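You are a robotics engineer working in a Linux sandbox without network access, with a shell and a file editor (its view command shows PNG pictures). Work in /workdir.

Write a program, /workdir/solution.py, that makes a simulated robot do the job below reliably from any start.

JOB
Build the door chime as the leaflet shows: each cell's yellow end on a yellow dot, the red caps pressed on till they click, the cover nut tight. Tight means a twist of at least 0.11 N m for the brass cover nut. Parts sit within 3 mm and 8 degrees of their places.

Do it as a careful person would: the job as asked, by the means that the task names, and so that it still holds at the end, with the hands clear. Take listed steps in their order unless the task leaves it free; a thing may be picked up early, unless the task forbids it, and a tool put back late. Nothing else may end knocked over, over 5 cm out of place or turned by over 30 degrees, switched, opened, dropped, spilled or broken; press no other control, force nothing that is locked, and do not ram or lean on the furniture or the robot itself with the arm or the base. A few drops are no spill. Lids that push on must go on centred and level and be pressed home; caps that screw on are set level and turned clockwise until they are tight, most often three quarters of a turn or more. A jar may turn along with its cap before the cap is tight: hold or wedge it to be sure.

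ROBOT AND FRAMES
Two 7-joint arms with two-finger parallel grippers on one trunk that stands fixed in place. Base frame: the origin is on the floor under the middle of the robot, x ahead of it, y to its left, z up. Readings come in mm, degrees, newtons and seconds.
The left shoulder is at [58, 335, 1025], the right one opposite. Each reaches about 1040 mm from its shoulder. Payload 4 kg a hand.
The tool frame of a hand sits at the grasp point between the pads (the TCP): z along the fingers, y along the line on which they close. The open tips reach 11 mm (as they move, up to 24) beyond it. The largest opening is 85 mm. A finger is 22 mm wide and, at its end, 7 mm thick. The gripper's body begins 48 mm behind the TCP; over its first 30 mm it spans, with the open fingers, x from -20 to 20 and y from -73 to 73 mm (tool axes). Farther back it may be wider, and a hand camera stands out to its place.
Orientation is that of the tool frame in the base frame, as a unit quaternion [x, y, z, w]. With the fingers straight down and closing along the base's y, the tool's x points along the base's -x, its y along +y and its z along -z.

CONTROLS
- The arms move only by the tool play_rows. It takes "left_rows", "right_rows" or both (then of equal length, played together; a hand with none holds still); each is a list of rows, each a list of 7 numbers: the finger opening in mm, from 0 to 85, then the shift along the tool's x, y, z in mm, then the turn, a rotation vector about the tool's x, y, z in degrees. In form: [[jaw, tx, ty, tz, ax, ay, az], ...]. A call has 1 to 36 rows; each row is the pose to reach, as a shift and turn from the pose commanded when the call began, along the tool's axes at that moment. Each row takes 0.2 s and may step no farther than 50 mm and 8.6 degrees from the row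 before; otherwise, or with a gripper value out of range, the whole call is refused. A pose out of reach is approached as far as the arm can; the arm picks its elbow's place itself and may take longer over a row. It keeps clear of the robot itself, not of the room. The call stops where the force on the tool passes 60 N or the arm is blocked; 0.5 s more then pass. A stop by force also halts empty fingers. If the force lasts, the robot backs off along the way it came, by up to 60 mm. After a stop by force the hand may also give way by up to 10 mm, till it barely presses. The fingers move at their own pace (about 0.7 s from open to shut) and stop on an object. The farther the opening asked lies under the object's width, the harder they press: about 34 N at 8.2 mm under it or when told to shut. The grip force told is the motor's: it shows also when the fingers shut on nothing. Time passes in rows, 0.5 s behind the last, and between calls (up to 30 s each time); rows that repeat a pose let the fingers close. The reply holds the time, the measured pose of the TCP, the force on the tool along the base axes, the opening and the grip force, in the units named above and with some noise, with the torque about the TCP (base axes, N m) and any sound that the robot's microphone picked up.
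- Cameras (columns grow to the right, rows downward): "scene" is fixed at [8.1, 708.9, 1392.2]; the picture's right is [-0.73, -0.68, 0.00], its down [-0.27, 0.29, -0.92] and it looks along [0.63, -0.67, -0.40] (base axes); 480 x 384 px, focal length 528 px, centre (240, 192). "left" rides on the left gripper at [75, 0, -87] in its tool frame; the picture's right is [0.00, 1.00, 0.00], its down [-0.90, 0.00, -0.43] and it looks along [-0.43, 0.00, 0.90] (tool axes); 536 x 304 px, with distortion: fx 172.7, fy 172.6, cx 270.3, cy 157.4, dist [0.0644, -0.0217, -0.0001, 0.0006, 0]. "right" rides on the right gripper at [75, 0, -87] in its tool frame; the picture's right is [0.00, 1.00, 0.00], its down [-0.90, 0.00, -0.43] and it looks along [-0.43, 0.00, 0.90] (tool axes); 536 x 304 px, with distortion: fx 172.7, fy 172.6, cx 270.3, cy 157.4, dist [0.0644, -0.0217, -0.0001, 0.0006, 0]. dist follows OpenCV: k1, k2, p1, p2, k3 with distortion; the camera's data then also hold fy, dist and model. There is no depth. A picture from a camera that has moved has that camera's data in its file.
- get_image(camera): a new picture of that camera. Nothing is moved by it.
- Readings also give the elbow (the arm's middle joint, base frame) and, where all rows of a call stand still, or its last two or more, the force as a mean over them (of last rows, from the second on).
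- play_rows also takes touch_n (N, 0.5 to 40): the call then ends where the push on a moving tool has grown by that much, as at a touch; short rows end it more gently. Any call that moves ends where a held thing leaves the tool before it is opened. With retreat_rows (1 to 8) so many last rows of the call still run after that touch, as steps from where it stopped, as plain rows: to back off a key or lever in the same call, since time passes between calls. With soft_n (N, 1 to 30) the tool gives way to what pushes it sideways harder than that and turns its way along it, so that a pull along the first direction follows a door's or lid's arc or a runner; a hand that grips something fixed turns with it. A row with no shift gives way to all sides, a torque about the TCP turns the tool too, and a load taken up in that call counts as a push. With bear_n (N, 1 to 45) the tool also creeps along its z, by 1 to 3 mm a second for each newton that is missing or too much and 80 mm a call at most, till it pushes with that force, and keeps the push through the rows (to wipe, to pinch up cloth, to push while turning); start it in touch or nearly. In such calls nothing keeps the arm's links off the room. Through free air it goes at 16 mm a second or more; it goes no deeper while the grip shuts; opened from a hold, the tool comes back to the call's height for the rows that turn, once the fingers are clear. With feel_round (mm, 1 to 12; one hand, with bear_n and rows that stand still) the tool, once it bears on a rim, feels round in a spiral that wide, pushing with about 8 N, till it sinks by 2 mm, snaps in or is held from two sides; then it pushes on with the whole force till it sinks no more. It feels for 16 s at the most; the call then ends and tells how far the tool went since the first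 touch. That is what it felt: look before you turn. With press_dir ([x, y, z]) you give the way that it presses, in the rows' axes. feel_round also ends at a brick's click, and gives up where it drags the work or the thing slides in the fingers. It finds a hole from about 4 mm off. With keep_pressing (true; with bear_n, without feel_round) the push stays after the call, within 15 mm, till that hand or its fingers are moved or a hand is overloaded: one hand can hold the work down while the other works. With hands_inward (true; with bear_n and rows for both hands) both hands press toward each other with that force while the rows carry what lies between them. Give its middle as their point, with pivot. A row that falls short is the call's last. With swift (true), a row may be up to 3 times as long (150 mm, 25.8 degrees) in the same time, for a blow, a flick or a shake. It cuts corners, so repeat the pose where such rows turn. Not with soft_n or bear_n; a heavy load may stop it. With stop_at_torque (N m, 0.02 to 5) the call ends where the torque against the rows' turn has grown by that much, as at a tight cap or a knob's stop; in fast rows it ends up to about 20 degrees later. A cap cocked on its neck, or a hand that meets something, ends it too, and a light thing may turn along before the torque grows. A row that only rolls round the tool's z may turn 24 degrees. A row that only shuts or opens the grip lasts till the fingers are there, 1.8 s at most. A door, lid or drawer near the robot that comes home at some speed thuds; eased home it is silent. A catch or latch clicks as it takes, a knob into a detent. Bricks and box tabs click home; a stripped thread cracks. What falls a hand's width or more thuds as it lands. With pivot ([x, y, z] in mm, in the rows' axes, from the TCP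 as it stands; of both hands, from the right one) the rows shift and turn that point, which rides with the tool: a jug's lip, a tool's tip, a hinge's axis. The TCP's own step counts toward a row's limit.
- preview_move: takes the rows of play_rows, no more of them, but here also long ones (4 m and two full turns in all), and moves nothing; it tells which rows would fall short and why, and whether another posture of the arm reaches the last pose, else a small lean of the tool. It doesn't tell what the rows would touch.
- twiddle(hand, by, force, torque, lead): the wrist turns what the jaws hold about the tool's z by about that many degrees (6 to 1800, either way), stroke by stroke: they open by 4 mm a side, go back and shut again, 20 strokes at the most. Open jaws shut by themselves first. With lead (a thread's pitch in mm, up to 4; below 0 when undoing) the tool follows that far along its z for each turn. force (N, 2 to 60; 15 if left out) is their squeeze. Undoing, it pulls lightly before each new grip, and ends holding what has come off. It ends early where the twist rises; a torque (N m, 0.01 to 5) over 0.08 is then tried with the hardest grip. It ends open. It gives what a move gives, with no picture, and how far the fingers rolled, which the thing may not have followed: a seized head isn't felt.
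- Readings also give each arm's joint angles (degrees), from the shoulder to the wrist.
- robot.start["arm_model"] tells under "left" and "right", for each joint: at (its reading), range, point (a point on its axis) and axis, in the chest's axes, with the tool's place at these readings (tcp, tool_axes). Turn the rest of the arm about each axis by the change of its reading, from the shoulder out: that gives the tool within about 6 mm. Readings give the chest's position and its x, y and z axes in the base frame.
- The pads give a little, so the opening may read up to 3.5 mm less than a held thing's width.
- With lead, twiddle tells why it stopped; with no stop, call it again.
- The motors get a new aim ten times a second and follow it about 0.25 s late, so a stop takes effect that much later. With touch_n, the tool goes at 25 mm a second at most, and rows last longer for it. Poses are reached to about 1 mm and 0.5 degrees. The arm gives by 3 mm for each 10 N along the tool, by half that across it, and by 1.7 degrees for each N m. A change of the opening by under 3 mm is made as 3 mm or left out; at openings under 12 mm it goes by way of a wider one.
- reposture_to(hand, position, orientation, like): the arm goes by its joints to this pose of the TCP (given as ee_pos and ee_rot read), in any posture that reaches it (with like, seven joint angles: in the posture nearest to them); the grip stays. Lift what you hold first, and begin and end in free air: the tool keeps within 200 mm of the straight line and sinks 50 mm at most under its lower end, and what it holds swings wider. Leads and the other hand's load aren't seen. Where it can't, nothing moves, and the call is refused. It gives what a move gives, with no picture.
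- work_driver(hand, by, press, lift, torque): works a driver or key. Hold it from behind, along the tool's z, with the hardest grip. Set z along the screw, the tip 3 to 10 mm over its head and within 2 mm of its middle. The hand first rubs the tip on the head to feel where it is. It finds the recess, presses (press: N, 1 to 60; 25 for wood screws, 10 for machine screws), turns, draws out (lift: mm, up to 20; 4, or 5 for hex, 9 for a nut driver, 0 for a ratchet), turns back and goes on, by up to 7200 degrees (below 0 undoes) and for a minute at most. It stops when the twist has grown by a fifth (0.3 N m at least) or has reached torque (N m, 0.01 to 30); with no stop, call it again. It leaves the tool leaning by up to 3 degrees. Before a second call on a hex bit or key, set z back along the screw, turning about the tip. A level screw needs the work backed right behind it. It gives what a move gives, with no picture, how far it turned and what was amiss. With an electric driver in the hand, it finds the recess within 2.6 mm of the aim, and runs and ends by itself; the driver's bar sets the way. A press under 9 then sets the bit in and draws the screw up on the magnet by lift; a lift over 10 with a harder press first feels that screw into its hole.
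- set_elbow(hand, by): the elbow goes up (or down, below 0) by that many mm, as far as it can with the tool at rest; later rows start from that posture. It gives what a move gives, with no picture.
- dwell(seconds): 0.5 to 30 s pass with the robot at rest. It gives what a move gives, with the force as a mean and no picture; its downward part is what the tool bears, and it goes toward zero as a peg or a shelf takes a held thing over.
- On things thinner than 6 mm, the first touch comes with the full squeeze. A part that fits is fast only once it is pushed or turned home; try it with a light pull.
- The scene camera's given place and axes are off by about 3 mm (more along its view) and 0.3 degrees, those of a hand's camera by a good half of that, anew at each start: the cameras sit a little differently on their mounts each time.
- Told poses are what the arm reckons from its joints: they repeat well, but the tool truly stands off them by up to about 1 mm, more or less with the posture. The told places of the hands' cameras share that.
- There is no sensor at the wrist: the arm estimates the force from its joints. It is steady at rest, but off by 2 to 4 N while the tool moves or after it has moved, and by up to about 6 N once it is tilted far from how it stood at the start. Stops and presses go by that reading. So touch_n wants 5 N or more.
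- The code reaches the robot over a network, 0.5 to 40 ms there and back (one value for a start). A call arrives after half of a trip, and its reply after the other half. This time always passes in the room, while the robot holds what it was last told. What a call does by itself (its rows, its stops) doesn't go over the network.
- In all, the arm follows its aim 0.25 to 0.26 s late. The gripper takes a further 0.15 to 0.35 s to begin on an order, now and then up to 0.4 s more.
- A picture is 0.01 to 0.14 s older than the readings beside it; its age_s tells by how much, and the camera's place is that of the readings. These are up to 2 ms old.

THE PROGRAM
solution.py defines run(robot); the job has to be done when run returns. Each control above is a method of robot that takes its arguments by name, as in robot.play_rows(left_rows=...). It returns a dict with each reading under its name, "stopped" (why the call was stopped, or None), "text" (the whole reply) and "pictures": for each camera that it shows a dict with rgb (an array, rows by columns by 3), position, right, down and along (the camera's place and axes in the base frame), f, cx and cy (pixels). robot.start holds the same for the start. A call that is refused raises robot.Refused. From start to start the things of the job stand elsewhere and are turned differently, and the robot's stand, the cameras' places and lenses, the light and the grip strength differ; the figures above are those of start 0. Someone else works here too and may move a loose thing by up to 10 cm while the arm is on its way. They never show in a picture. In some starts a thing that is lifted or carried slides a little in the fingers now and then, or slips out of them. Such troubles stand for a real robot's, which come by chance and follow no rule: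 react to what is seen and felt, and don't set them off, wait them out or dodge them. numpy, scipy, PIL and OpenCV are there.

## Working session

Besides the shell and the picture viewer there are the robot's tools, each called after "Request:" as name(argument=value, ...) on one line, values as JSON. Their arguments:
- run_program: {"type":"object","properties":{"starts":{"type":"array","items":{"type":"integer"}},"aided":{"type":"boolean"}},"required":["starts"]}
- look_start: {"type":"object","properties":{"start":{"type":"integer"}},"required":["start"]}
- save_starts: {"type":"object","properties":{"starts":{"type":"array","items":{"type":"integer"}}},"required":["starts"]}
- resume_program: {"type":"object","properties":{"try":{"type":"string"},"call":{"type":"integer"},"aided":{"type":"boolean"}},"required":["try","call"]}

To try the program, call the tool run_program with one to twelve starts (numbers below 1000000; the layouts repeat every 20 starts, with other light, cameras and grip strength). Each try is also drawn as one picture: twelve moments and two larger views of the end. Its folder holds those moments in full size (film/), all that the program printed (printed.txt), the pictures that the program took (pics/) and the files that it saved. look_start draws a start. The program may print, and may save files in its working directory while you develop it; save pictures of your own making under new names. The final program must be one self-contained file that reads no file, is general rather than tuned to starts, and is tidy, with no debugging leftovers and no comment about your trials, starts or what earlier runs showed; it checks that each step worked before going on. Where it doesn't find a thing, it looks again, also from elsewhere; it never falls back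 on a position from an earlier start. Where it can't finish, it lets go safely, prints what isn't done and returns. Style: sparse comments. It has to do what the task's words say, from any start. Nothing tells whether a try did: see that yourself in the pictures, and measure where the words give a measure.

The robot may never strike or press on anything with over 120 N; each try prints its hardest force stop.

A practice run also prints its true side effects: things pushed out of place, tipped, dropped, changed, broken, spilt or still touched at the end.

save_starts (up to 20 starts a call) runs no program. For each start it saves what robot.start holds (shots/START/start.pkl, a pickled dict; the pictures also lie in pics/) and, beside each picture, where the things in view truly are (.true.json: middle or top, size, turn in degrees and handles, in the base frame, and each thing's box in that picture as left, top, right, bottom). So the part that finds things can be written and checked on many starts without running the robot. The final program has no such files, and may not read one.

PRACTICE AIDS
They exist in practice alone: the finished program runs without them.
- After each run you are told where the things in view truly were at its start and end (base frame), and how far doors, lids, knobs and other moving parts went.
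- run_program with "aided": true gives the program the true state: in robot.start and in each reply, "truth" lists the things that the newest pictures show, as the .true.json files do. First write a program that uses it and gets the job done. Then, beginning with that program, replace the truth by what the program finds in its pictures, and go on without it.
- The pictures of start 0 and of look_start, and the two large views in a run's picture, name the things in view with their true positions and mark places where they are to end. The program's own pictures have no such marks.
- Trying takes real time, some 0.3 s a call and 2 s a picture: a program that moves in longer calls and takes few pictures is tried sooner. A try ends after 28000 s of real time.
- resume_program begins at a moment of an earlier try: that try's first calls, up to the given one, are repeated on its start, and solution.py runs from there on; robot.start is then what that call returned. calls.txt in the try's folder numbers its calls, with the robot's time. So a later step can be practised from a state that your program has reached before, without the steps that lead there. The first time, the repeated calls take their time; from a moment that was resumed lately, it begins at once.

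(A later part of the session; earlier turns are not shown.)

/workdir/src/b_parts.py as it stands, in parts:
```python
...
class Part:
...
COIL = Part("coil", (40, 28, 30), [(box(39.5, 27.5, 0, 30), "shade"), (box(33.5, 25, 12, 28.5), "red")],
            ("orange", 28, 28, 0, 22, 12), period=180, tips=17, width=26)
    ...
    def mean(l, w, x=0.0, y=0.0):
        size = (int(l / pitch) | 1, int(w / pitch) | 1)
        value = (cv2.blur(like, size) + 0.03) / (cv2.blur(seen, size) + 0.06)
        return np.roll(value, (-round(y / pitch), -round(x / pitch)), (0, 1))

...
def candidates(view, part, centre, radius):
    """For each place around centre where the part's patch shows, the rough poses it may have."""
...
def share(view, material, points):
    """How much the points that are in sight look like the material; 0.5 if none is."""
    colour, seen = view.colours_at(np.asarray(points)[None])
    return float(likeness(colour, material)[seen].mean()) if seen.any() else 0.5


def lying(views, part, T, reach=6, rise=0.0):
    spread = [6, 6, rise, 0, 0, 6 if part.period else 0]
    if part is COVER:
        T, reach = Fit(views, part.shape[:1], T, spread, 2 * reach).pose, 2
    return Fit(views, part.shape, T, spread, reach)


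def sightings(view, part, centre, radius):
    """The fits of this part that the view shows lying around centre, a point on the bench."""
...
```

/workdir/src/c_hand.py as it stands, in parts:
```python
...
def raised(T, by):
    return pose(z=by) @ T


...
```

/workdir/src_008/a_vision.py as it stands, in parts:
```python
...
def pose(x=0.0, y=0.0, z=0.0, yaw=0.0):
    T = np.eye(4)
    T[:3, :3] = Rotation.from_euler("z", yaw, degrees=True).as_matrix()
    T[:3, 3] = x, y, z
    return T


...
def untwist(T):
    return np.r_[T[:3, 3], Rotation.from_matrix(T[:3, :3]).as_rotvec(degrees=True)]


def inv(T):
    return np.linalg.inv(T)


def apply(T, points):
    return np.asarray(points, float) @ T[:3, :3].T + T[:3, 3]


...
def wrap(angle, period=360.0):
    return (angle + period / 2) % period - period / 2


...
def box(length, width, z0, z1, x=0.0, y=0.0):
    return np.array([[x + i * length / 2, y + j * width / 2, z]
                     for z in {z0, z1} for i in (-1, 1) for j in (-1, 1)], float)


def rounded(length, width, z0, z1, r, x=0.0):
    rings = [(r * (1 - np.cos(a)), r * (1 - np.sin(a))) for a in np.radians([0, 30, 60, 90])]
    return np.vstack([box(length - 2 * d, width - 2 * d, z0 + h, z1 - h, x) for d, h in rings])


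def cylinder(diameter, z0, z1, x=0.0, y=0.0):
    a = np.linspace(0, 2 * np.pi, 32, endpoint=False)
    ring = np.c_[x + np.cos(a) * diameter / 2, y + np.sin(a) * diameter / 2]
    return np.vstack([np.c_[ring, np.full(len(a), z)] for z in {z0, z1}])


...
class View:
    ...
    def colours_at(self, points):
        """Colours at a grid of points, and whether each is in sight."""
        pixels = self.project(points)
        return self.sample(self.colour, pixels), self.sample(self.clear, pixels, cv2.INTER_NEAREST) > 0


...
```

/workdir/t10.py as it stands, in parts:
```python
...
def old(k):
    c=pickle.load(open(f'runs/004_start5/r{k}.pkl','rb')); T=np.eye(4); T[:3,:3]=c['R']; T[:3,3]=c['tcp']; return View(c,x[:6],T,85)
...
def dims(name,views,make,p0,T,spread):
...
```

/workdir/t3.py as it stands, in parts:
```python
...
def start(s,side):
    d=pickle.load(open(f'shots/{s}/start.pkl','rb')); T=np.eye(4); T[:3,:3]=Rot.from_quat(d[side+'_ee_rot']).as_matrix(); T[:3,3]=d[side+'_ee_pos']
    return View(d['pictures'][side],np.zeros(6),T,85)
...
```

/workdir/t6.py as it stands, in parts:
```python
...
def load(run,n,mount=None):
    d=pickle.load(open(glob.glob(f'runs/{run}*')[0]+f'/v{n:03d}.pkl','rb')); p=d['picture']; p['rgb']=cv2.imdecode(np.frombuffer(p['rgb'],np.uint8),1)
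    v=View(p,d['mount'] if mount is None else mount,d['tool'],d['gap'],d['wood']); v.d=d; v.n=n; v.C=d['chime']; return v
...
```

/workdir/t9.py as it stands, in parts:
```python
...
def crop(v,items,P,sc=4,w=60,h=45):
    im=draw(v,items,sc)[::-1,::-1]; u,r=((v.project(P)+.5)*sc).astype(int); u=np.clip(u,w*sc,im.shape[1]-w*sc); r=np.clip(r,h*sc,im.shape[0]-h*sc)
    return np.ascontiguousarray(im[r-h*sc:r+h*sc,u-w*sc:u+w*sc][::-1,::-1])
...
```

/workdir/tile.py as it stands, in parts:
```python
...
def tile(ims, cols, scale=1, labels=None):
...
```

View /workdir/mine/o.png

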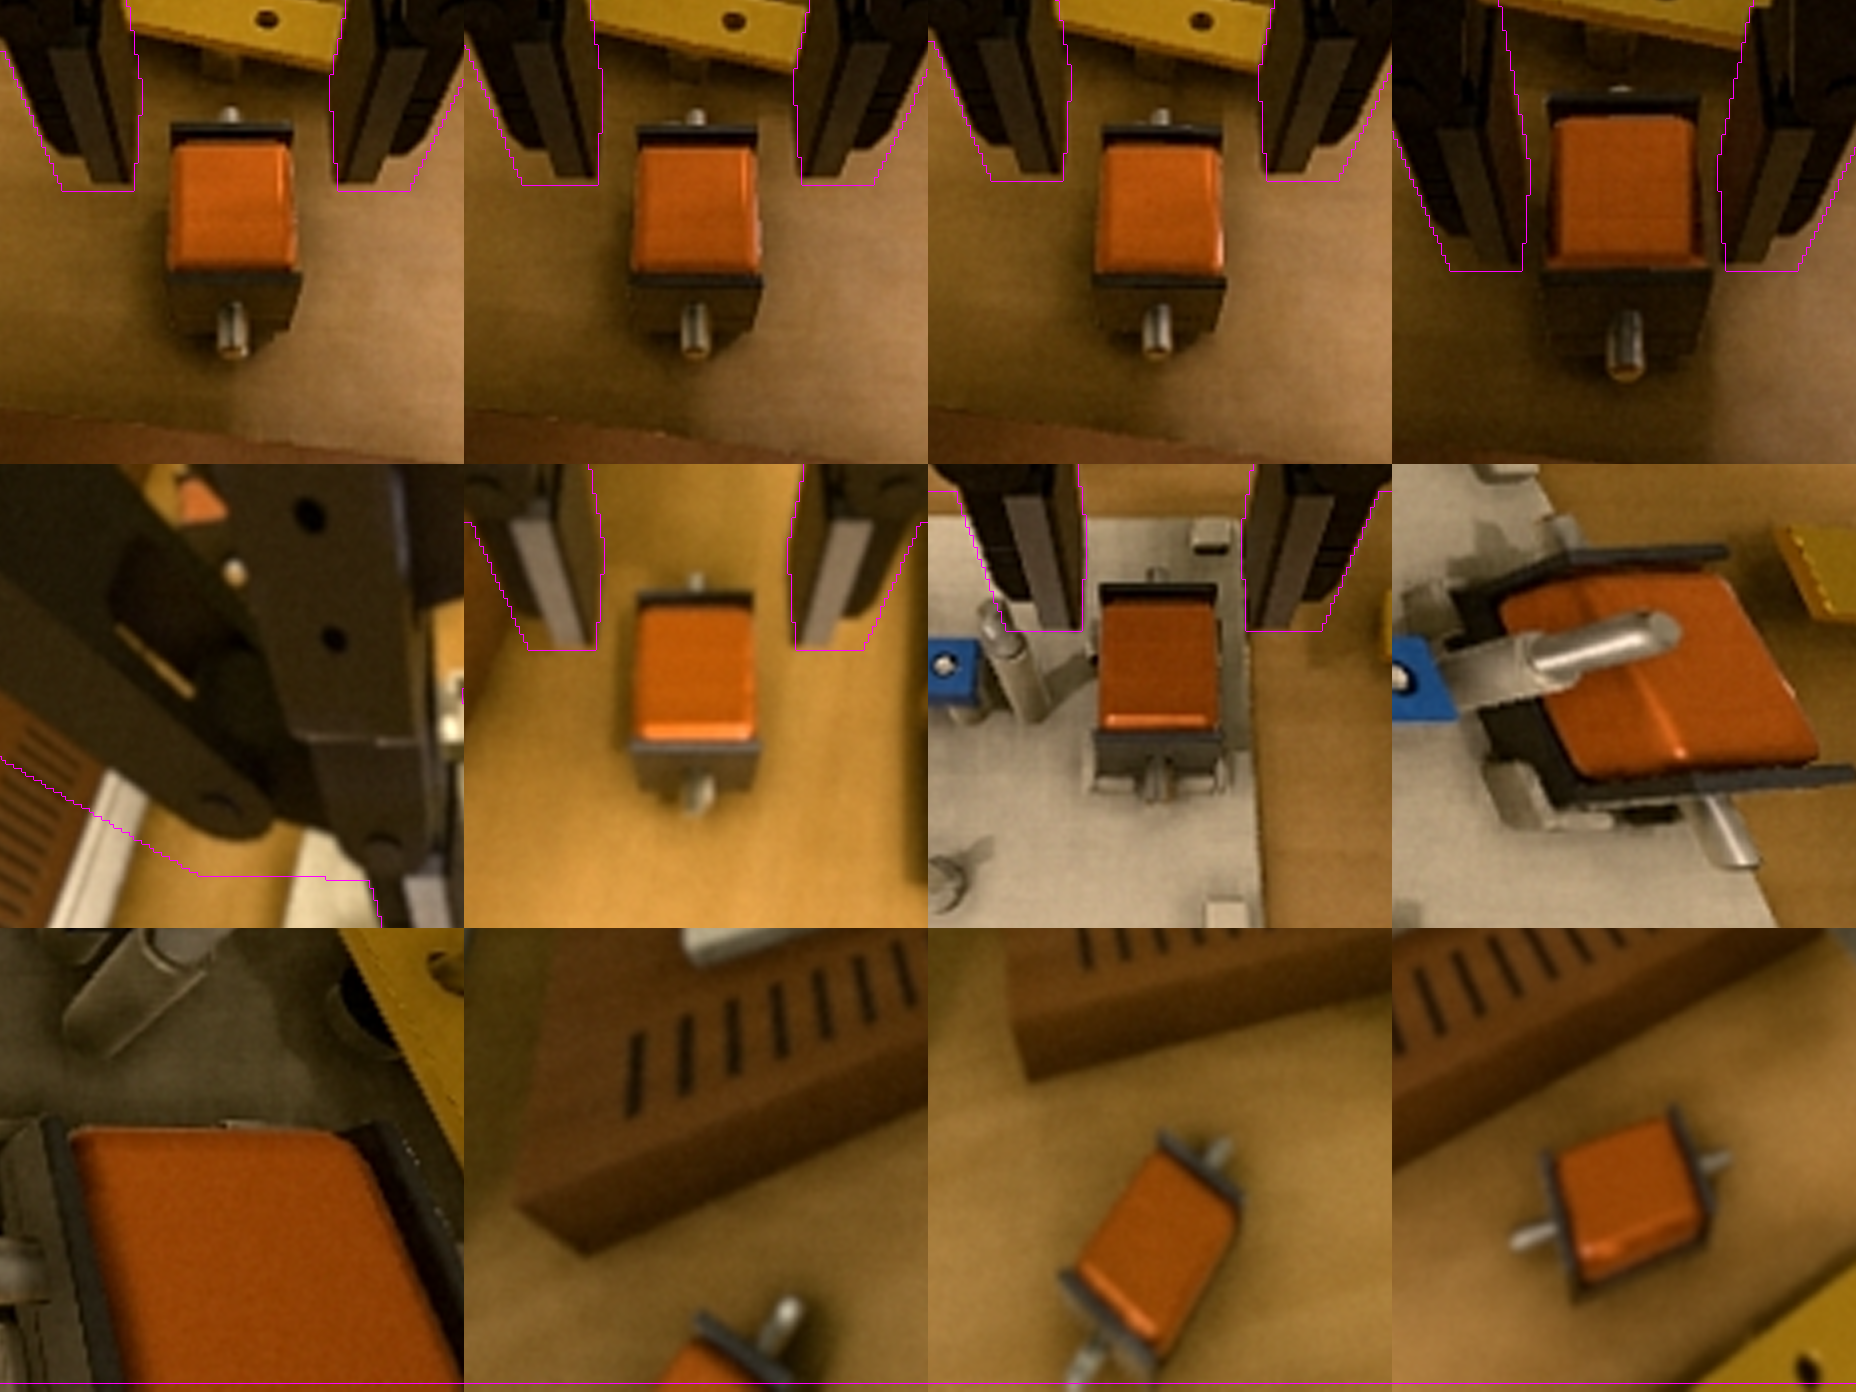

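```bash
cd /workdir && cat > t12.py <<'EOF'
from t10 import *
def rod(d,l,z): return cylinder(d,-l/2,l/2)[:,[2,1,0]]+[0,0,z]
V=[old(k) for k in (29,30,34,38,39,32,26,31)]
def make(l,w,z0,z1,r,d,a,b,z):
    return [(rounded(l,w,z0,z1,r),'red')]+[(cylinder(d,s*a,s*b)[:,[2,1,0]]+[0,0,z],'white') for s in (-1,1)]
r=dims('coil',V,make,[33.5,26,6,28.5,2,5,20,30,17],pose(515,-272,905,-77),[3,3,0,0,0,3])
ims=[crop(v,[r],r[1][:3,3]+[0,0,15],5,48,40) for v in V]
cv2.imwrite('mine/o.png',tile(ims,4))
EOF
python3 t12.py
```

```text
coil [33.5  26.    6.25 28.    1.5   5.   19.   27.5  17.5 ] 0.78 pose [ 514.68 -273.12  905.  ] -76.42 score 0.43 swell -0.14
     [-0.48 -0.11 -0.   -0.   -0.    0.16] 0.57
     [-0.12  0.38 -0.   -0.   -0.   -1.09] 0.6
     [-0.46  0.66 -0.    0.    0.   -0.85] 0.5
     [ 2.73 -0.32  0.    0.   -0.    0.12] 0.6
     [ 0.77 -0.09 -0.    0.   -0.    0.07] 0.57
     [ 0.08  0.76 -0.   -0.    0.   -4.08] 0.41
     [ 0.29  3.95  0.   -0.   -0.    2.32] 0.62
     [-0.41  0.73 -0.    0.   -0.   -0.53] 0.27
```

View /workdir/mine/o.png

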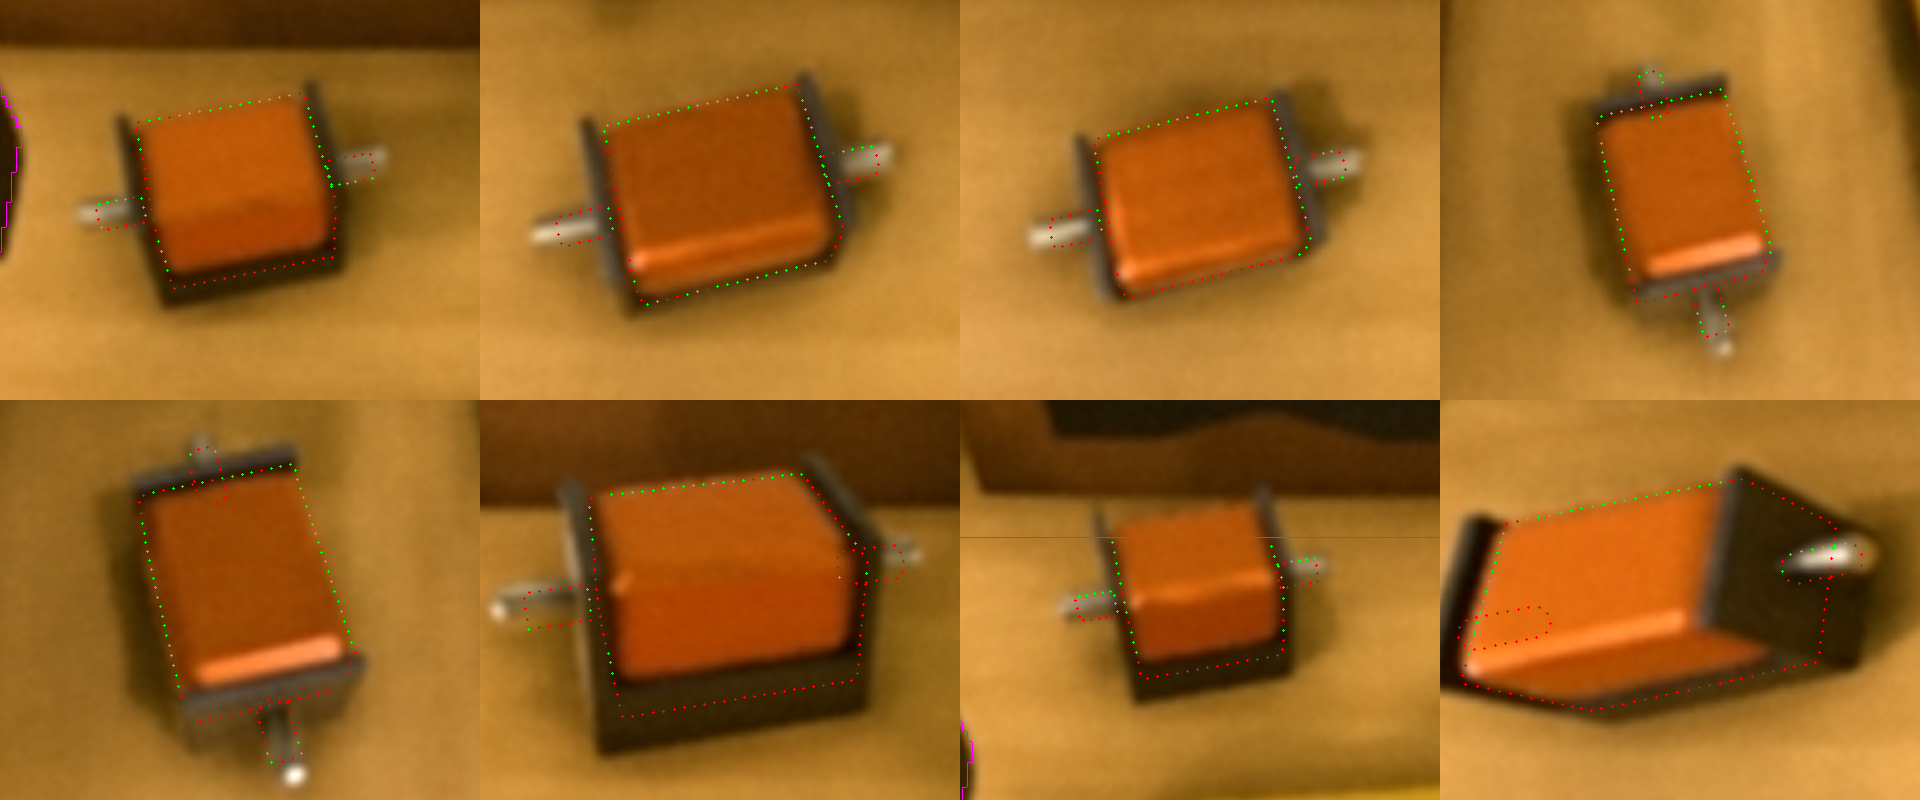

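```bash
cd /workdir && ls shots | head -30; ls shots/1 shots/1/pics; python3 - <<'EOF'
import json,glob
for s in range(20):
    seen={}
    for f in glob.glob(f'shots/{s}/**/*.true.json',recursive=True):
        d=json.load(open(f))
        L=d if isinstance(d,list) else d.get('things',d)
        for t in (L if isinstance(L,list) else [dict(name=k,**v) for k,v in L.items()]):
            if 'coil' in t['name'].lower() or 'solen' in t['name'].lower(): seen=t
    print(s,seen)
EOF
```

```text
0
1
10
11
12
13
14
15
16
17
18
19
2
3
4
5
6
7
8
9
shots/1:
pics
start.pkl

shots/1/pics:
000_left.json
000_left.png
000_left.true.json
000_right.json
000_right.png
000_right.true.json
000_scene.json
000_scene.png
000_scene.true.json
0 {'name': 'striker coil', 'centre': [663.0, -235.0, 920.0], 'size': [28.0, 62.0, 30.0], 'yaw': -175.0, 'tilt': 0, 'foot_top_z': [905.0, 935.0], 'box': [47, 227, 84, 248]}
1 {'name': 'striker coil', 'centre': [560.0, -252.0, 920.0], 'size': [28.0, 62.0, 30.0], 'yaw': 41.0, 'tilt': 0, 'foot_top_z': [905.0, 935.0], 'box': [52, 166, 89, 193]}
2 {'name': 'striker coil', 'centre': [569.0, -354.0, 920.0], 'size': [28.0, 62.0, 30.0], 'yaw': -4.0, 'tilt': 0, 'foot_top_z': [905.0, 935.0], 'box': [9, 176, 52, 198]}
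3 {'name': 'striker coil', 'centre': [559.0, -274.0, 920.0], 'size': [28.0, 62.0, 30.0], 'yaw': 98.0, 'tilt': 0, 'foot_top_z': [905.0, 935.0], 'box': [102, 151, 135, 178]}
4 {'name': 'striker coil', 'centre': [580.0, -357.0, 920.0], 'size': [28.0, 62.0, 30.0], 'yaw': -3.0, 'tilt': 0, 'foot_top_z': [905.0, 935.0], 'box': [38, 132, 86, 154]}
5 {'name': 'striker coil', 'centre': [515.0, -272.0, 920.0], 'size': [28.0, 62.0, 30.0], 'yaw': -167.0, 'tilt': 0, 'foot_top_z': [905.0, 935.0], 'box': [110, 130, 143, 149]}
6 {'name': 'striker coil', 'centre': [520.0, -225.0, 920.0], 'size': [28.0, 62.0, 30.0], 'yaw': 0.0, 'tilt': 0, 'foot_top_z': [905.0, 935.0], 'box': [83, 189, 113, 205]}
7 {'name': 'striker coil', 'centre': [600.0, -275.0, 920.0], 'size': [28.0, 62.0, 30.0], 'yaw': -5.0, 'tilt': 0, 'foot_top_z': [905.0, 935.0], 'box': [48, 186, 87, 206]}
8 {'name': 'striker coil', 'centre': [623.0, -256.0, 920.0], 'size': [28.0, 62.0, 30.0], 'yaw': 143.0, 'tilt': 0, 'foot_top_z': [905.0, 935.0], 'box': [34, 208, 72, 234]}
9 {'name': 'striker coil', 'centre': [506.0, -311.0, 920.0], 'size': [28.0, 62.0, 30.0], 'yaw': 74.0, 'tilt': 0, 'foot_top_z': [905.0, 935.0], 'box': [83, 122, 112, 150]}
10 {'name': 'striker coil', 'centre': [619.0, -249.0, 920.0], 'size': [28.0, 62.0, 30.0], 'yaw': 35.0, 'tilt': 0, 'foot_top_z': [905.0, 935.0], 'box': [30, 209, 66, 235]}
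11 {'name': 'striker coil', 'centre': [570.0, -272.0, 920.0], 'size': [28.0, 62.0, 30.0], 'yaw': -123.0, 'tilt': 0, 'foot_top_z': [905.0, 935.0], 'box': [112, 152, 140, 178]}
12 {'name': 'striker coil', 'centre': [606.0, -226.0, 920.0], 'size': [28.0, 62.0, 30.0], 'yaw': 97.0, 'tilt': 0, 'foot_top_z': [905.0, 935.0], 'box': [100, 212, 128, 234]}
13 {'name': 'striker coil', 'centre': [663.0, -251.0, 920.0], 'size': [28.0, 62.0, 30.0], 'yaw': 172.0, 'tilt': 0, 'foot_top_z': [905.0, 935.0], 'box': [52, 221, 88, 243]}
14 {'name': 'striker coil', 'centre': [660.0, -245.0, 920.0], 'size': [28.0, 62.0, 30.0], 'yaw': 76.0, 'tilt': 0, 'foot_top_z': [905.0, 935.0], 'box': [127, 212, 146, 233]}
15 {'name': 'striker coil', 'centre': [608.0, -217.0, 920.0], 'size': [28.0, 62.0, 30.0], 'yaw': 22.0, 'tilt': 0, 'foot_top_z': [905.0, 935.0], 'box': [121, 201, 147, 220]}
16 {'name': 'striker coil', 'centre': [552.0, -367.0, 920.0], 'size': [28.0, 62.0, 30.0], 'yaw': -6.0, 'tilt': 0, 'foot_top_z': [905.0, 935.0], 'box': [40, 194, 77, 214]}
17 {'name': 'striker coil', 'centre': [614.0, -171.0, 920.0], 'size': [28.0, 62.0, 30.0], 'yaw': -81.0, 'tilt': 0, 'foot_top_z': [905.0, 935.0], 'box': [133, 207, 158, 228]}
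18 {'name': 'striker coil', 'centre': [567.0, -345.0, 920.0], 'size': [28.0, 62.0, 30.0], 'yaw': 0.0, 'tilt': 0, 'foot_top_z': [905.0, 935.0], 'box': [3, 177, 47, 198]}
19 {'name': 'striker coil', 'centre': [561.0, -152.0, 920.0], 'size': [28.0, 62.0, 30.0], 'yaw': -153.0, 'tilt': 0, 'foot_top_z': [905.0, 935.0], 'box': [69, 185, 108, 211]}
```

```bash
cd /workdir && cat > t13.py <<'EOF'
from t9 import *
import os,re
TR={0:(663,-235,-175),1:(560,-252,41),2:(569,-354,-4),3:(559,-274,98),4:(580,-357,-3),5:(515,-272,-167),6:(520,-225,0),8:(623,-256,143),13:(663,-251,172),14:(660,-245,76),16:(552,-367,-6)}
def rod(d,a,b,z): return cylinder(d,a,b)[:,[2,1,0]]+[0,0,z]
data=[]
for run in sorted(os.listdir('runs')):
    if run<'007': continue
    s=int(run.split('start')[1]); x,y,a=TR[s]; T=pose(x,y,905,a+90)
    for f in sorted(glob.glob(f'runs/{run}/v*.pkl')):
        n=int(f[-7:-4])
        if n<6 or (n>20 and not (run=='008_start3' and 49<=n<=55 or run=='008_start5' and n==48)): continue
        v=load(run,n)
        if v.C is None: continue
        P=apply(T,box(40,28,0,30))
        if v.colours_at(P[None])[1].all() and np.linalg.norm(v.eye-T[:3,3])<330 and share(v,'orange',apply(T,box(10,10,28,28)))>.5:
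            data.append((run,n,v,raised(T,v.C[2,3]-905)))
print(len(data))
W=(box(33,25.5,29,29),'red'); Wh=(np.vstack([box(33,25.5,28.5,28.5),box(33,25.5,12,12)]),'red')
PL=[(rod(4,s*21,s*31,19.5),'white') for s in(-1,1)]
CH=[(box(3,28,30,30,s*18.5),'dark') for s in(-1,1)]
variants={'old':COIL.shape,'W':[W],'W+PL':[W]+PL,'Wh+PL':[Wh]+PL,'W+CH':[W]+CH,'W+CH+PL':[W]+CH+PL,'Wh+CH+PL':[Wh]+CH+PL}
if __name__=='__main__':
  for name,sh in variants.items():
    COIL.shape=sh; errs=[]; bad=0; miss=0; sc=[]
    for run,n,v,T in data:
        fits=sightings(v,COIL,T[:3,3],25)
        if not fits: miss+=1; continue
        f=fits[0]; e=untwist(inv(T)@f.pose); e[5]=wrap(e[5],180)
        if abs(e[5])>10: bad+=1
        else: errs.append(e[[0,1,5]]); sc.append(f.score)
    print(name,'miss',miss,'bad',bad,'rms',np.sqrt(np.mean(np.square(errs),0)),'max',np.abs(errs).max(0),'score',np.percentile(sc,[0,10,50]))
EOF
python3 t13.py
```

```text
38
old miss 0 bad 2 rms [0.98 0.79 0.98] max [2.28 1.69 2.61] score [0.39 0.42 0.57]
W miss 0 bad 1 rms [0.94 1.83 2.3 ] max [2.74 3.98 6.61] score [0.46 0.53 0.68]
W+PL miss 0 bad 1 rms [0.84 1.26 1.6 ] max [2.03 3.94 4.97] score [0.41 0.5  0.59]
Wh+PL miss 0 bad 1 rms [1.75 0.88 1.25] max [6.09 2.09 3.18] score [0.43 0.5  0.62]
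W+CH miss 1 bad 0 rms [1.05 1.92 1.76] max [3.08 4.2  4.66] score [0.35 0.42 0.53]
W+CH+PL miss 0 bad 0 rms [0.93 1.19 1.51] max [2.85 3.13 6.12] score [0.37 0.43 0.5 ]
Wh+CH+PL miss 0 bad 1 rms [1.76 0.88 1.11] max [6.47 2.28 2.94] score [0.36 0.41 0.5 ]
```

```bash
cd /workdir && cat > t14.py <<'EOF'
from t13 import *
for name in ('old','W','W+PL','W+CH+PL'):
    COIL.shape=variants[name]; print(name); ims=[]
    for run,n,v,T in data:
        cs=candidates(v,COIL,T[:3,3],25)
        fs=[lying([v],COIL,P,4) for P in cs[0]]
        E=[untwist(inv(T)@f.pose) for f in fs]
        good=[f.score for f,e in zip(fs,E) if abs(wrap(e[5],180))<10]; bad=[f.score for f,e in zip(fs,E) if abs(wrap(e[5],180))>=10]
        k=np.argmax([f.score for f in fs]); e=E[k]; e[5]=wrap(e[5],180)
        if n>20 or max(good+[0])<max(bad)+.08: print('  ',run,n,e[[0,1,5]],round(max(good+[0]),2),round(max(bad),2), round(np.linalg.norm(v.eye-T[:3,3]))); ims.append(crop(v,[(COIL.shape,fs[k].pose)],T[:3,3]+[0,0,15],5,40,40))
cv2.imwrite('mine/o.png',tile(ims,5,.9))
EOF
python3 t14.py
```

```text
38
old
   007_start6 7 [ -4.08  -4.92 -85.63] 0.4 0.45 295
   008_start3 49 [-1.92  0.13 -0.24] 0.43 0.43 173
   008_start3 51 [  3.94  -0.81 -88.41] 0.42 0.44 175
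   008_start3 53 [-0.5  -0.2  -0.07] 0.43 0.39 175
   008_start3 55 [-0.4  -0.02  0.  ] 0.4 0.35 176
   008_start5 48 [-0.42  0.2   1.3 ] 0.39 0.31 177
   009_start4 7 [-1.58 -0.52  0.45] 0.47 0.4 296
W
   008_start3 49 [-0.2   0.07  0.02] 0.67 0.4 173
   008_start3 51 [-0.78 -0.03  0.44] 0.87 0.43 175
   008_start3 53 [-0.03 -0.19  1.17] 0.89 0.25 175
   008_start3 55 [-0.33 -0.11  0.98] 0.79 0.38 176
   008_start5 48 [-0.93 -0.14  0.34] 0.85 0.38 177
   009_start4 20 [-1.14  1.91  2.96] 0.68 0.64 322
   010_start16 8 [-3.36  6.41 88.15] 0.63 0.66 272
   010_start4 7 [-0.34  2.16 -4.86] 0.46 0.38 296
W+PL
   008_start3 49 [-0.18  0.01  0.54] 0.59 0.34 173
   008_start3 51 [-0.8  -0.08  0.67] 0.71 0.26 175
   008_start3 53 [-0.03 -0.13  1.88] 0.73 0.33 175
   008_start3 55 [-0.32 -0.17  1.12] 0.68 0.27 176
   008_start5 48 [-0.94 -0.12  0.48] 0.65 0.24 177
   009_start4 20 [  0.46   6.18 -85.29] 0.41 0.42 322
W+CH+PL
   008_start3 8 [-0.7  -0.25 -0.7 ] 0.42 0.36 277
   008_start3 49 [-0.16 -0.01  0.37] 0.47 0.25 173
   008_start3 51 [-0.69 -0.05  0.18] 0.56 0.3 175
   008_start3 53 [-0.04 -0.24  1.23] 0.57 0.29 175
   008_start3 55 [-0.31 -0.16  0.99] 0.56 0.3 176
   008_start5 48 [-0.75 -0.12  1.06] 0.52 0.26 177
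```

View /workdir/mine/o.png

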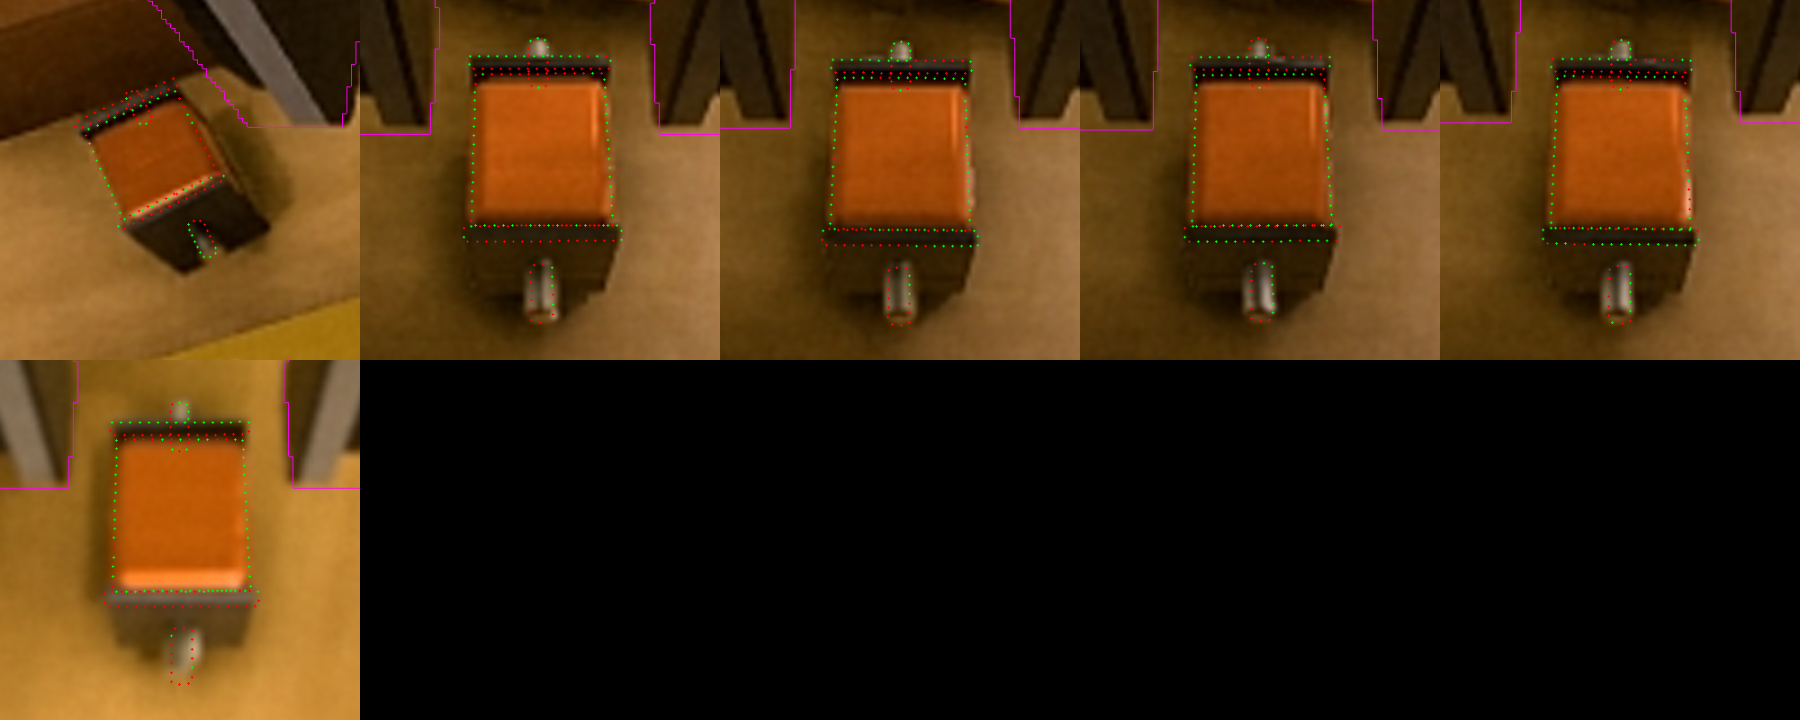

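```bash
cd /workdir && for r in 010_start4 010_start13 010_start16; do echo == $r; grep -E "ELBOW|cover |COVER|NUT|held|chime" runs/$r/log.txt | sed -E 's/err \[[^]]*\] F \[[^]]*\]//' | cut -c1-170 | head -42; done; python3 - <<'EOF'
import pickle,numpy as np
for s in range(20):
    d=pickle.load(open(f'/workdir/shots/{s}/start.pkl','rb')); print(s,d['right_joint angles'],d['right_elbow'],d['left_elbow'], np.round(d['right_ee_pos']))
EOF
```

```text
== 010_start4
[   4 c2]     r at [ 322.6 -327.9 1223.2] yaw 0 tilt 0.0  gap 85.3 0.1 j7 161 spl 95 ELBOW 
[   8 c5]     r at [-66.59 -74.39 207.96] yaw 0 tilt 0.0  gap 85.3 0.0 j7 155 spl -63 ELBOW 
[  26 c16]     r at [ 31.04   1.53 100.2 ] yaw 90 tilt 0.2  gap 85.3 0.0 j7 -73 spl -194 ELBOW 
[  38 c24]     r at [290.02  -9.34 129.7 ] yaw -33 tilt 0.3  gap 85.3 0.0 j7 171 spl -51 ELBOW 
[  41 c27]     r at [279.57 129.58 181.4 ] yaw -28 tilt 25.1  gap 85.3 0.1 j7 162 spl -53 ELBOW 
[  43 c30]     r at [190.17 129.84 179.2 ] yaw -19 tilt 25.1  gap 85.3 0.1 j7 160 spl -44 ELBOW 
[  65 c42]     l at [-29.49  -0.52 100.2 ] yaw -90 tilt 0.2  gap 84.7 0.1 j7 -131 spl -22 ELBOW 
[  74 c46]     l at [-169.86  -10.12  130.4 ] yaw 0 tilt 0.3  gap 84.7 0.1 j7 137 spl 38 ELBOW 
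[  83 c52] stock cover [([685.0, -390.0], [0.9, 0.9])]
[ 104 c54]     r at [ 309.75 -162.97  219.3 ] yaw -60 tilt 0.1  gap 85.3 0.0 j7 137 spl 47 ELBOW 
[ 107 c56] chime [ 0.2   0.01 -0.08] 0.98 353 [0.06 0.04 0.03] 0.07
[ 107 c56] plan cover right 5.98 [253.67 211.44  -0.  ] [-5.    0.   64.72  0.    0.    0.  ]
[ 108 c57]     r at [  0.25  40.47 100.1 ] yaw -0 tilt 0.4  gap 85.3 0.0 j7 166 spl -45 ELBOW 
[ 120 c64]     r at [248.43 211.65  76.  ] yaw -90 tilt 0.1  gap 24.1 21.3 j7 104 spl -43 ELBOW 
[ 126 c66] chime [-0.87  0.04  0.09] 0.94 141 [0.11 0.16 0.08] 0.2
[ 129 c68] held [ 0.18  0.3   0.28 -0.16 -0.01  0.11] 0.95 847 [0.06 0.07 0.07 0.07 0.09 0.02]
[ 129 c68] chime [ 0. -0.  0.] 0.0 0 [3.  3.  1.5] 0.0
[ 137 c73] COVER [ 0.13 -0.25  0.28]
[ 141 c76] cover [-0.14 -0.12  1.11 -0.17  0.04 -0.05] 0.95
[ 150 c83]     r at [285.68  97.64  39.1 ] yaw -30 tilt 0.2  gap 22.3 19.6 j7 149 spl 62 ELBOW 
[ 155 c85] cover [ 0.27 -0.58  0.23 -0.1  -0.16 -0.08] 0.94
[ 155 c85] held [ 0.43  0.1   0.   -0.   -0.    0.  ] 0.6
[ 164 c90] NUT [-0.15  0.06  6.  ]
[ 222 c94] cover [ 0.25 -1.09  0.2  -0.07 -0.12 -0.41] 0.95
[ 225 c96] NUT TOP 66.3
[ 291 c103] cover [-0.31 -0.8   0.4  -0.03 -0.16 -0.57] 0.95
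[ 295 c105] NUT TOP 64.8
[ 357 c112] cover [ 0.41 -0.44  0.28 -0.07 -0.14 -0.26] 0.94
[ 361 c114] NUT TOP 63.5
[ 433 c121] cover [-1.33  0.47  0.26 -0.07 -0.17 -0.93] 0.94
[ 437 c123] NUT TOP 61.8
[ 461 c129] cover [ 0.29 -0.48  0.36 -0.08 -0.14  0.29] 0.95
[ 465 c131] NUT TOP 62.1
[ 492 c137] cover [ 0.62 -0.59  0.46 -0.08 -0.15  0.12] 0.95
[ 497 c139] NUT TOP 61.9
== 010_start13
[  23 c14]     r at [ 32.92   7.48 100.3 ] yaw 90 tilt 0.0  gap 85.3 0.1 j7 -106 spl -54 ELBOW 
[  30 c18]     r at [ -0.23 -20.27 129.6 ] yaw -0 tilt 0.2  gap 85.3 0.1 j7 140 spl 51 ELBOW 
[  34 c21]     r at [169.69 -10.24 130.  ] yaw -6 tilt 0.2  gap 85.3 0.1 j7 158 spl 19 ELBOW 
[  61 c39]     l at [-30.34  -1.3  100.09] yaw -90 tilt 0.2  gap 85.3 0.1 j7 -116 spl -33 ELBOW 
[  69 c43]     l at [-170.02   -9.57  129.79] yaw -0 tilt 0.1  gap 85.3 0.0 j7 152 spl 42 ELBOW 
[  78 c49] stock cover [([782.0, -274.0], [0.9, 0.9])]
[ 103 c52] chime [ 0.13  0.09 -0.07] 0.98 347 [0.06 0.04 0.03] -0.21
[ 103 c52] plan cover right 119.59 [239.52 209.03  -0.  ] [-5.    0.   64.72  0.    0.    0.  ]
[ 119 c60] chime [-0.83 -0.39 -0.04] 0.94 108 [0.15 0.24 0.11] -0.06
[ 122 c62] held [-0.63  4.96 -0.75  2.71  0.41 -0.02] 0.95 797 [0.08 0.07 0.08 0.08 0.11 0.03]
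[ 122 c62] chime [0. 0. 0.] 0.0 0 [3.  3.  1.5] 0.0
[ 130 c67] COVER [ 0.29  0.25 -0.17]
[ 134 c70] cover [-0.    0.14 -0.62  0.03  0.18  0.09] 0.96
[ 149 c78] cover [-0.09 -0.06 -0.22 -0.02  0.16  0.08] 0.92
[ 149 c78] held [ 2.05 -0.08  0.    0.   -0.    0.  ] 0.79
[ 157 c83] NUT [0.41 0.26 6.1 ]
[ 210 c87] cover [-2.88 -1.7  -0.16 -0.03  0.17 -1.48] 0.92
[ 213 c89] NUT TOP 66.5
[ 271 c96] cover [-0.03 -0.87 -0.16 -0.06  0.2  -0.53] 0.92
[ 275 c98] NUT TOP 65.2
[ 335 c105] cover [-0.46 -0.52 -0.07 -0.02  0.18 -0.34] 0.93
[ 339 c107] NUT TOP 63.6
[ 407 c113] cover [-0.3  -0.5  -0.26 -0.05  0.2  -0.09] 0.92
[ 411 c115] NUT TOP 62.1
[ 433 c121] cover [ 0.25 -0.2  -0.18 -0.03  0.15  0.1 ] 0.93
[ 437 c123] NUT TOP 62.0
== 010_start16
[   3 c2]     r at [ 399.  -228.6 1120.4] yaw -0 tilt 0.2  gap 85.3 0.0 j7 154 spl 56 ELBOW 
[   7 c5]     r at [-16.9  -73.14 212.08] yaw -0 tilt 0.2  gap 85.3 0.2 j7 136 spl 40 ELBOW 
[  25 c16]     r at [ 32.19  -0.04 100.1 ] yaw 90 tilt 0.1  gap 85.0 0.1 j7 -110 spl -36 ELBOW 
[  32 c20]     r at [ -0.23 -20.17 129.9 ] yaw -0 tilt 0.2  gap 85.0 0.0 j7 138 spl 57 ELBOW 
[  35 c23]     r at [169.93 -10.18 129.5 ] yaw -9 tilt 0.4  gap 85.0 0.0 j7 154 spl 38 ELBOW 
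[  62 c41]     l at [-29.25  -0.77  99.99] yaw -90 tilt 0.2  gap 85.3 0.1 j7 -120 spl -64 ELBOW 
[  70 c45]     l at [-169.87  -10.19  129.29] yaw 0 tilt 0.1  gap 85.3 0.0 j7 143 spl 35 ELBOW 
[  78 c51] stock cover [([683.0, -325.0], [0.9, 0.9])]
[ 102 c54] chime [-0.39 -0.18  0.03] 0.98 348 [0.06 0.04 0.03] -0.23
[ 102 c54] plan cover right 6.01 [239.4 210.9   0. ] [-5.    0.   64.72  0.    0.    0.  ]
[ 103 c55]     r at [ 1.04 40.01 98.6 ] yaw -0 tilt 0.3  gap 85.0 0.2 j7 145 spl 39 ELBOW 
[ 118 c63] chime [ 0.77 -0.35 -0.05] 0.94 136 [0.12 0.18 0.08] -0.21
[ 121 c65] held [ 0.22  0.18 -0.3  -0.    0.44 -0.07] 0.97 808 [0.07 0.07 0.08 0.08 0.1  0.03]
[ 121 c65] chime [ 0. -0. -0.] 0.0 0 [3.  3.  1.5] 0.0
[ 129 c70] COVER [ 0.16  0.18 -0.46]
[ 133 c73] cover [-0.1  -0.22 -0.11 -0.1   0.11 -0.  ] 0.96
[ 143 c80]     r at [349.77 115.45  39.6 ] yaw -30 tilt 0.1  gap 22.3 33.9 j7 155 spl 35 ELBOW 
[ 148 c82] cover [-0.19  0.42  0.02  0.06  0.11  0.03] 0.91
[ 148 c82] held [ 0.43  0.01  0.    0.   -0.    0.  ] 0.72
[ 156 c87] NUT [ 0.07 -0.15  5.7 ]
[ 215 c91] cover [-0.81 -0.87 -0.03  0.04  0.1  -0.56] 0.91
[ 219 c93] NUT TOP 66.4
[ 284 c100] cover [-0.43  0.06  0.06  0.03  0.1  -0.19] 0.91
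[ 288 c102] NUT TOP 65.1
[ 350 c109] cover [-0.48 -0.75 -0.13  0.03  0.11 -0.61] 0.91
[ 353 c111] NUT TOP 63.6
[ 415 c118] cover [ 0.07 -0.37  0.29  0.04  0.12 -0.63] 0.91
[ 420 c120] NUT TOP 62.1
[ 444 c126] cover [-1.32 -5.59  0.13 -0.05  0.16 -5.06] 0.49
[ 448 c128] NUT TOP 62.1
0 [-15.2, 15.5, -49.7, 80.4, 11.8, 89.5, 146.4] [162.0, -366.1, 1432.0] [127.9, 366.1, 1439.0] [ 420. -186. 1120.]
1 [-13.3, 12.0, -42.8, 74.6, 8.2, 96.4, 152.1] [139.1, -356.0, 1437.0] [169.0, 329.1, 1431.2] [ 412. -204. 1164.]
2 [54.3, -2.6, 26.5, 74.2, 1.2, 108.2, 152.4] [55.8, -346.0, 1445.0] [199.0, 302.9, 1420.9] [ 317. -203. 1234.]
3 [-56.8, 21.2, -96.4, 84.0, 21.3, 97.9, 142.9] [129.9, -458.8, 1419.1] [224.1, 248.9, 1404.0] [ 374. -267. 1155.]
4 [102.7, -28.1, 54.5, 80.2, 25.0, 114.8, 139.5] [110.0, -517.1, 1398.1] [308.1, 181.0, 1329.9] [ 322. -328. 1223.]
5 [-43.9, 6.0, -62.3, 81.1, 5.3, 96.0, 162.4] [82.2, -363.0, 1444.0] [237.0, 233.0, 1393.8] [ 377. -262. 1168.]
6 [18.0, 21.3, -21.1, 67.9, 7.5, 92.2, 142.6] [204.9, -289.0, 1418.0] [41.1, 355.8, 1444.1] [ 450.  -93. 1121.]
7 [-22.0, 13.1, -53.9, 74.4, 10.6, 97.5, 150.3] [141.1, -371.0, 1435.9] [182.1, 343.0, 1427.0] [ 409. -211. 1169.]
8 [29.6, 5.5, -4.4, 73.8, 0.4, 100.6, 146.2] [97.0, -315.1, 1443.7] [133.2, 363.1, 1438.0] [ 350. -137. 1193.]
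9 [104.1, -19.1, 68.2, 78.9, 18.6, 107.6, 148.6] [101.1, -456.0, 1424.0] [222.0, 240.0, 1403.1] [ 353. -295. 1211.]
10 [35.9, 8.9, -1.0, 74.9, 0.3, 96.4, 143.2] [116.2, -296.0, 1441.3] [107.9, 339.9, 1443.1] [ 362. -105. 1165.]
11 [-43.0, 11.0, -69.4, 83.0, 10.2, 93.1, 154.4] [107.9, -388.0, 1438.9] [219.0, 234.1, 1402.1] [ 388. -246. 1147.]
12 [26.4, 2.4, -4.3, 75.3, 0.1, 102.3, 149.1] [78.0, -326.9, 1444.9] [76.1, 331.9, 1445.1] [ 338. -164. 1203.]
13 [30.0, 5.8, -3.8, 70.8, 0.4, 103.5, 146.3] [99.0, -314.0, 1443.1] [139.1, 333.9, 1438.0] [ 350. -139. 1207.]
14 [28.9, 1.0, -0.3, 75.2, 0.0, 103.8, 150.8] [69.1, -331.0, 1445.9] [106.1, 308.2, 1442.0] [ 332. -176. 1211.]
15 [-5.8, 12.2, -35.1, 74.7, 7.0, 95.2, 152.0] [144.0, -345.0, 1437.1] [88.0, 320.1, 1444.9] [ 417. -192. 1156.]
16 [-41.4, 19.6, -80.1, 85.6, 19.2, 90.7, 142.1] [154.0, -427.0, 1423.0] [110.0, 297.0, 1440.7] [ 399. -229. 1120.]
17 [-0.2, 18.0, -38.0, 75.1, 11.1, 90.4, 143.8] [185.9, -337.1, 1425.9] [78.0, 329.0, 1445.0] [ 436. -146. 1121.]
18 [95.1, -9.9, 56.1, 75.3, 8.7, 110.0, 143.6] [74.1, -396.1, 1440.1] [192.1, 314.9, 1424.1] [ 308. -216. 1240.]
19 [32.3, 12.7, -9.6, 67.2, 2.1, 100.3, 138.7] [140.0, -285.9, 1436.0] [168.1, 410.0, 1424.0] [ 368.  -77. 1182.]
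```

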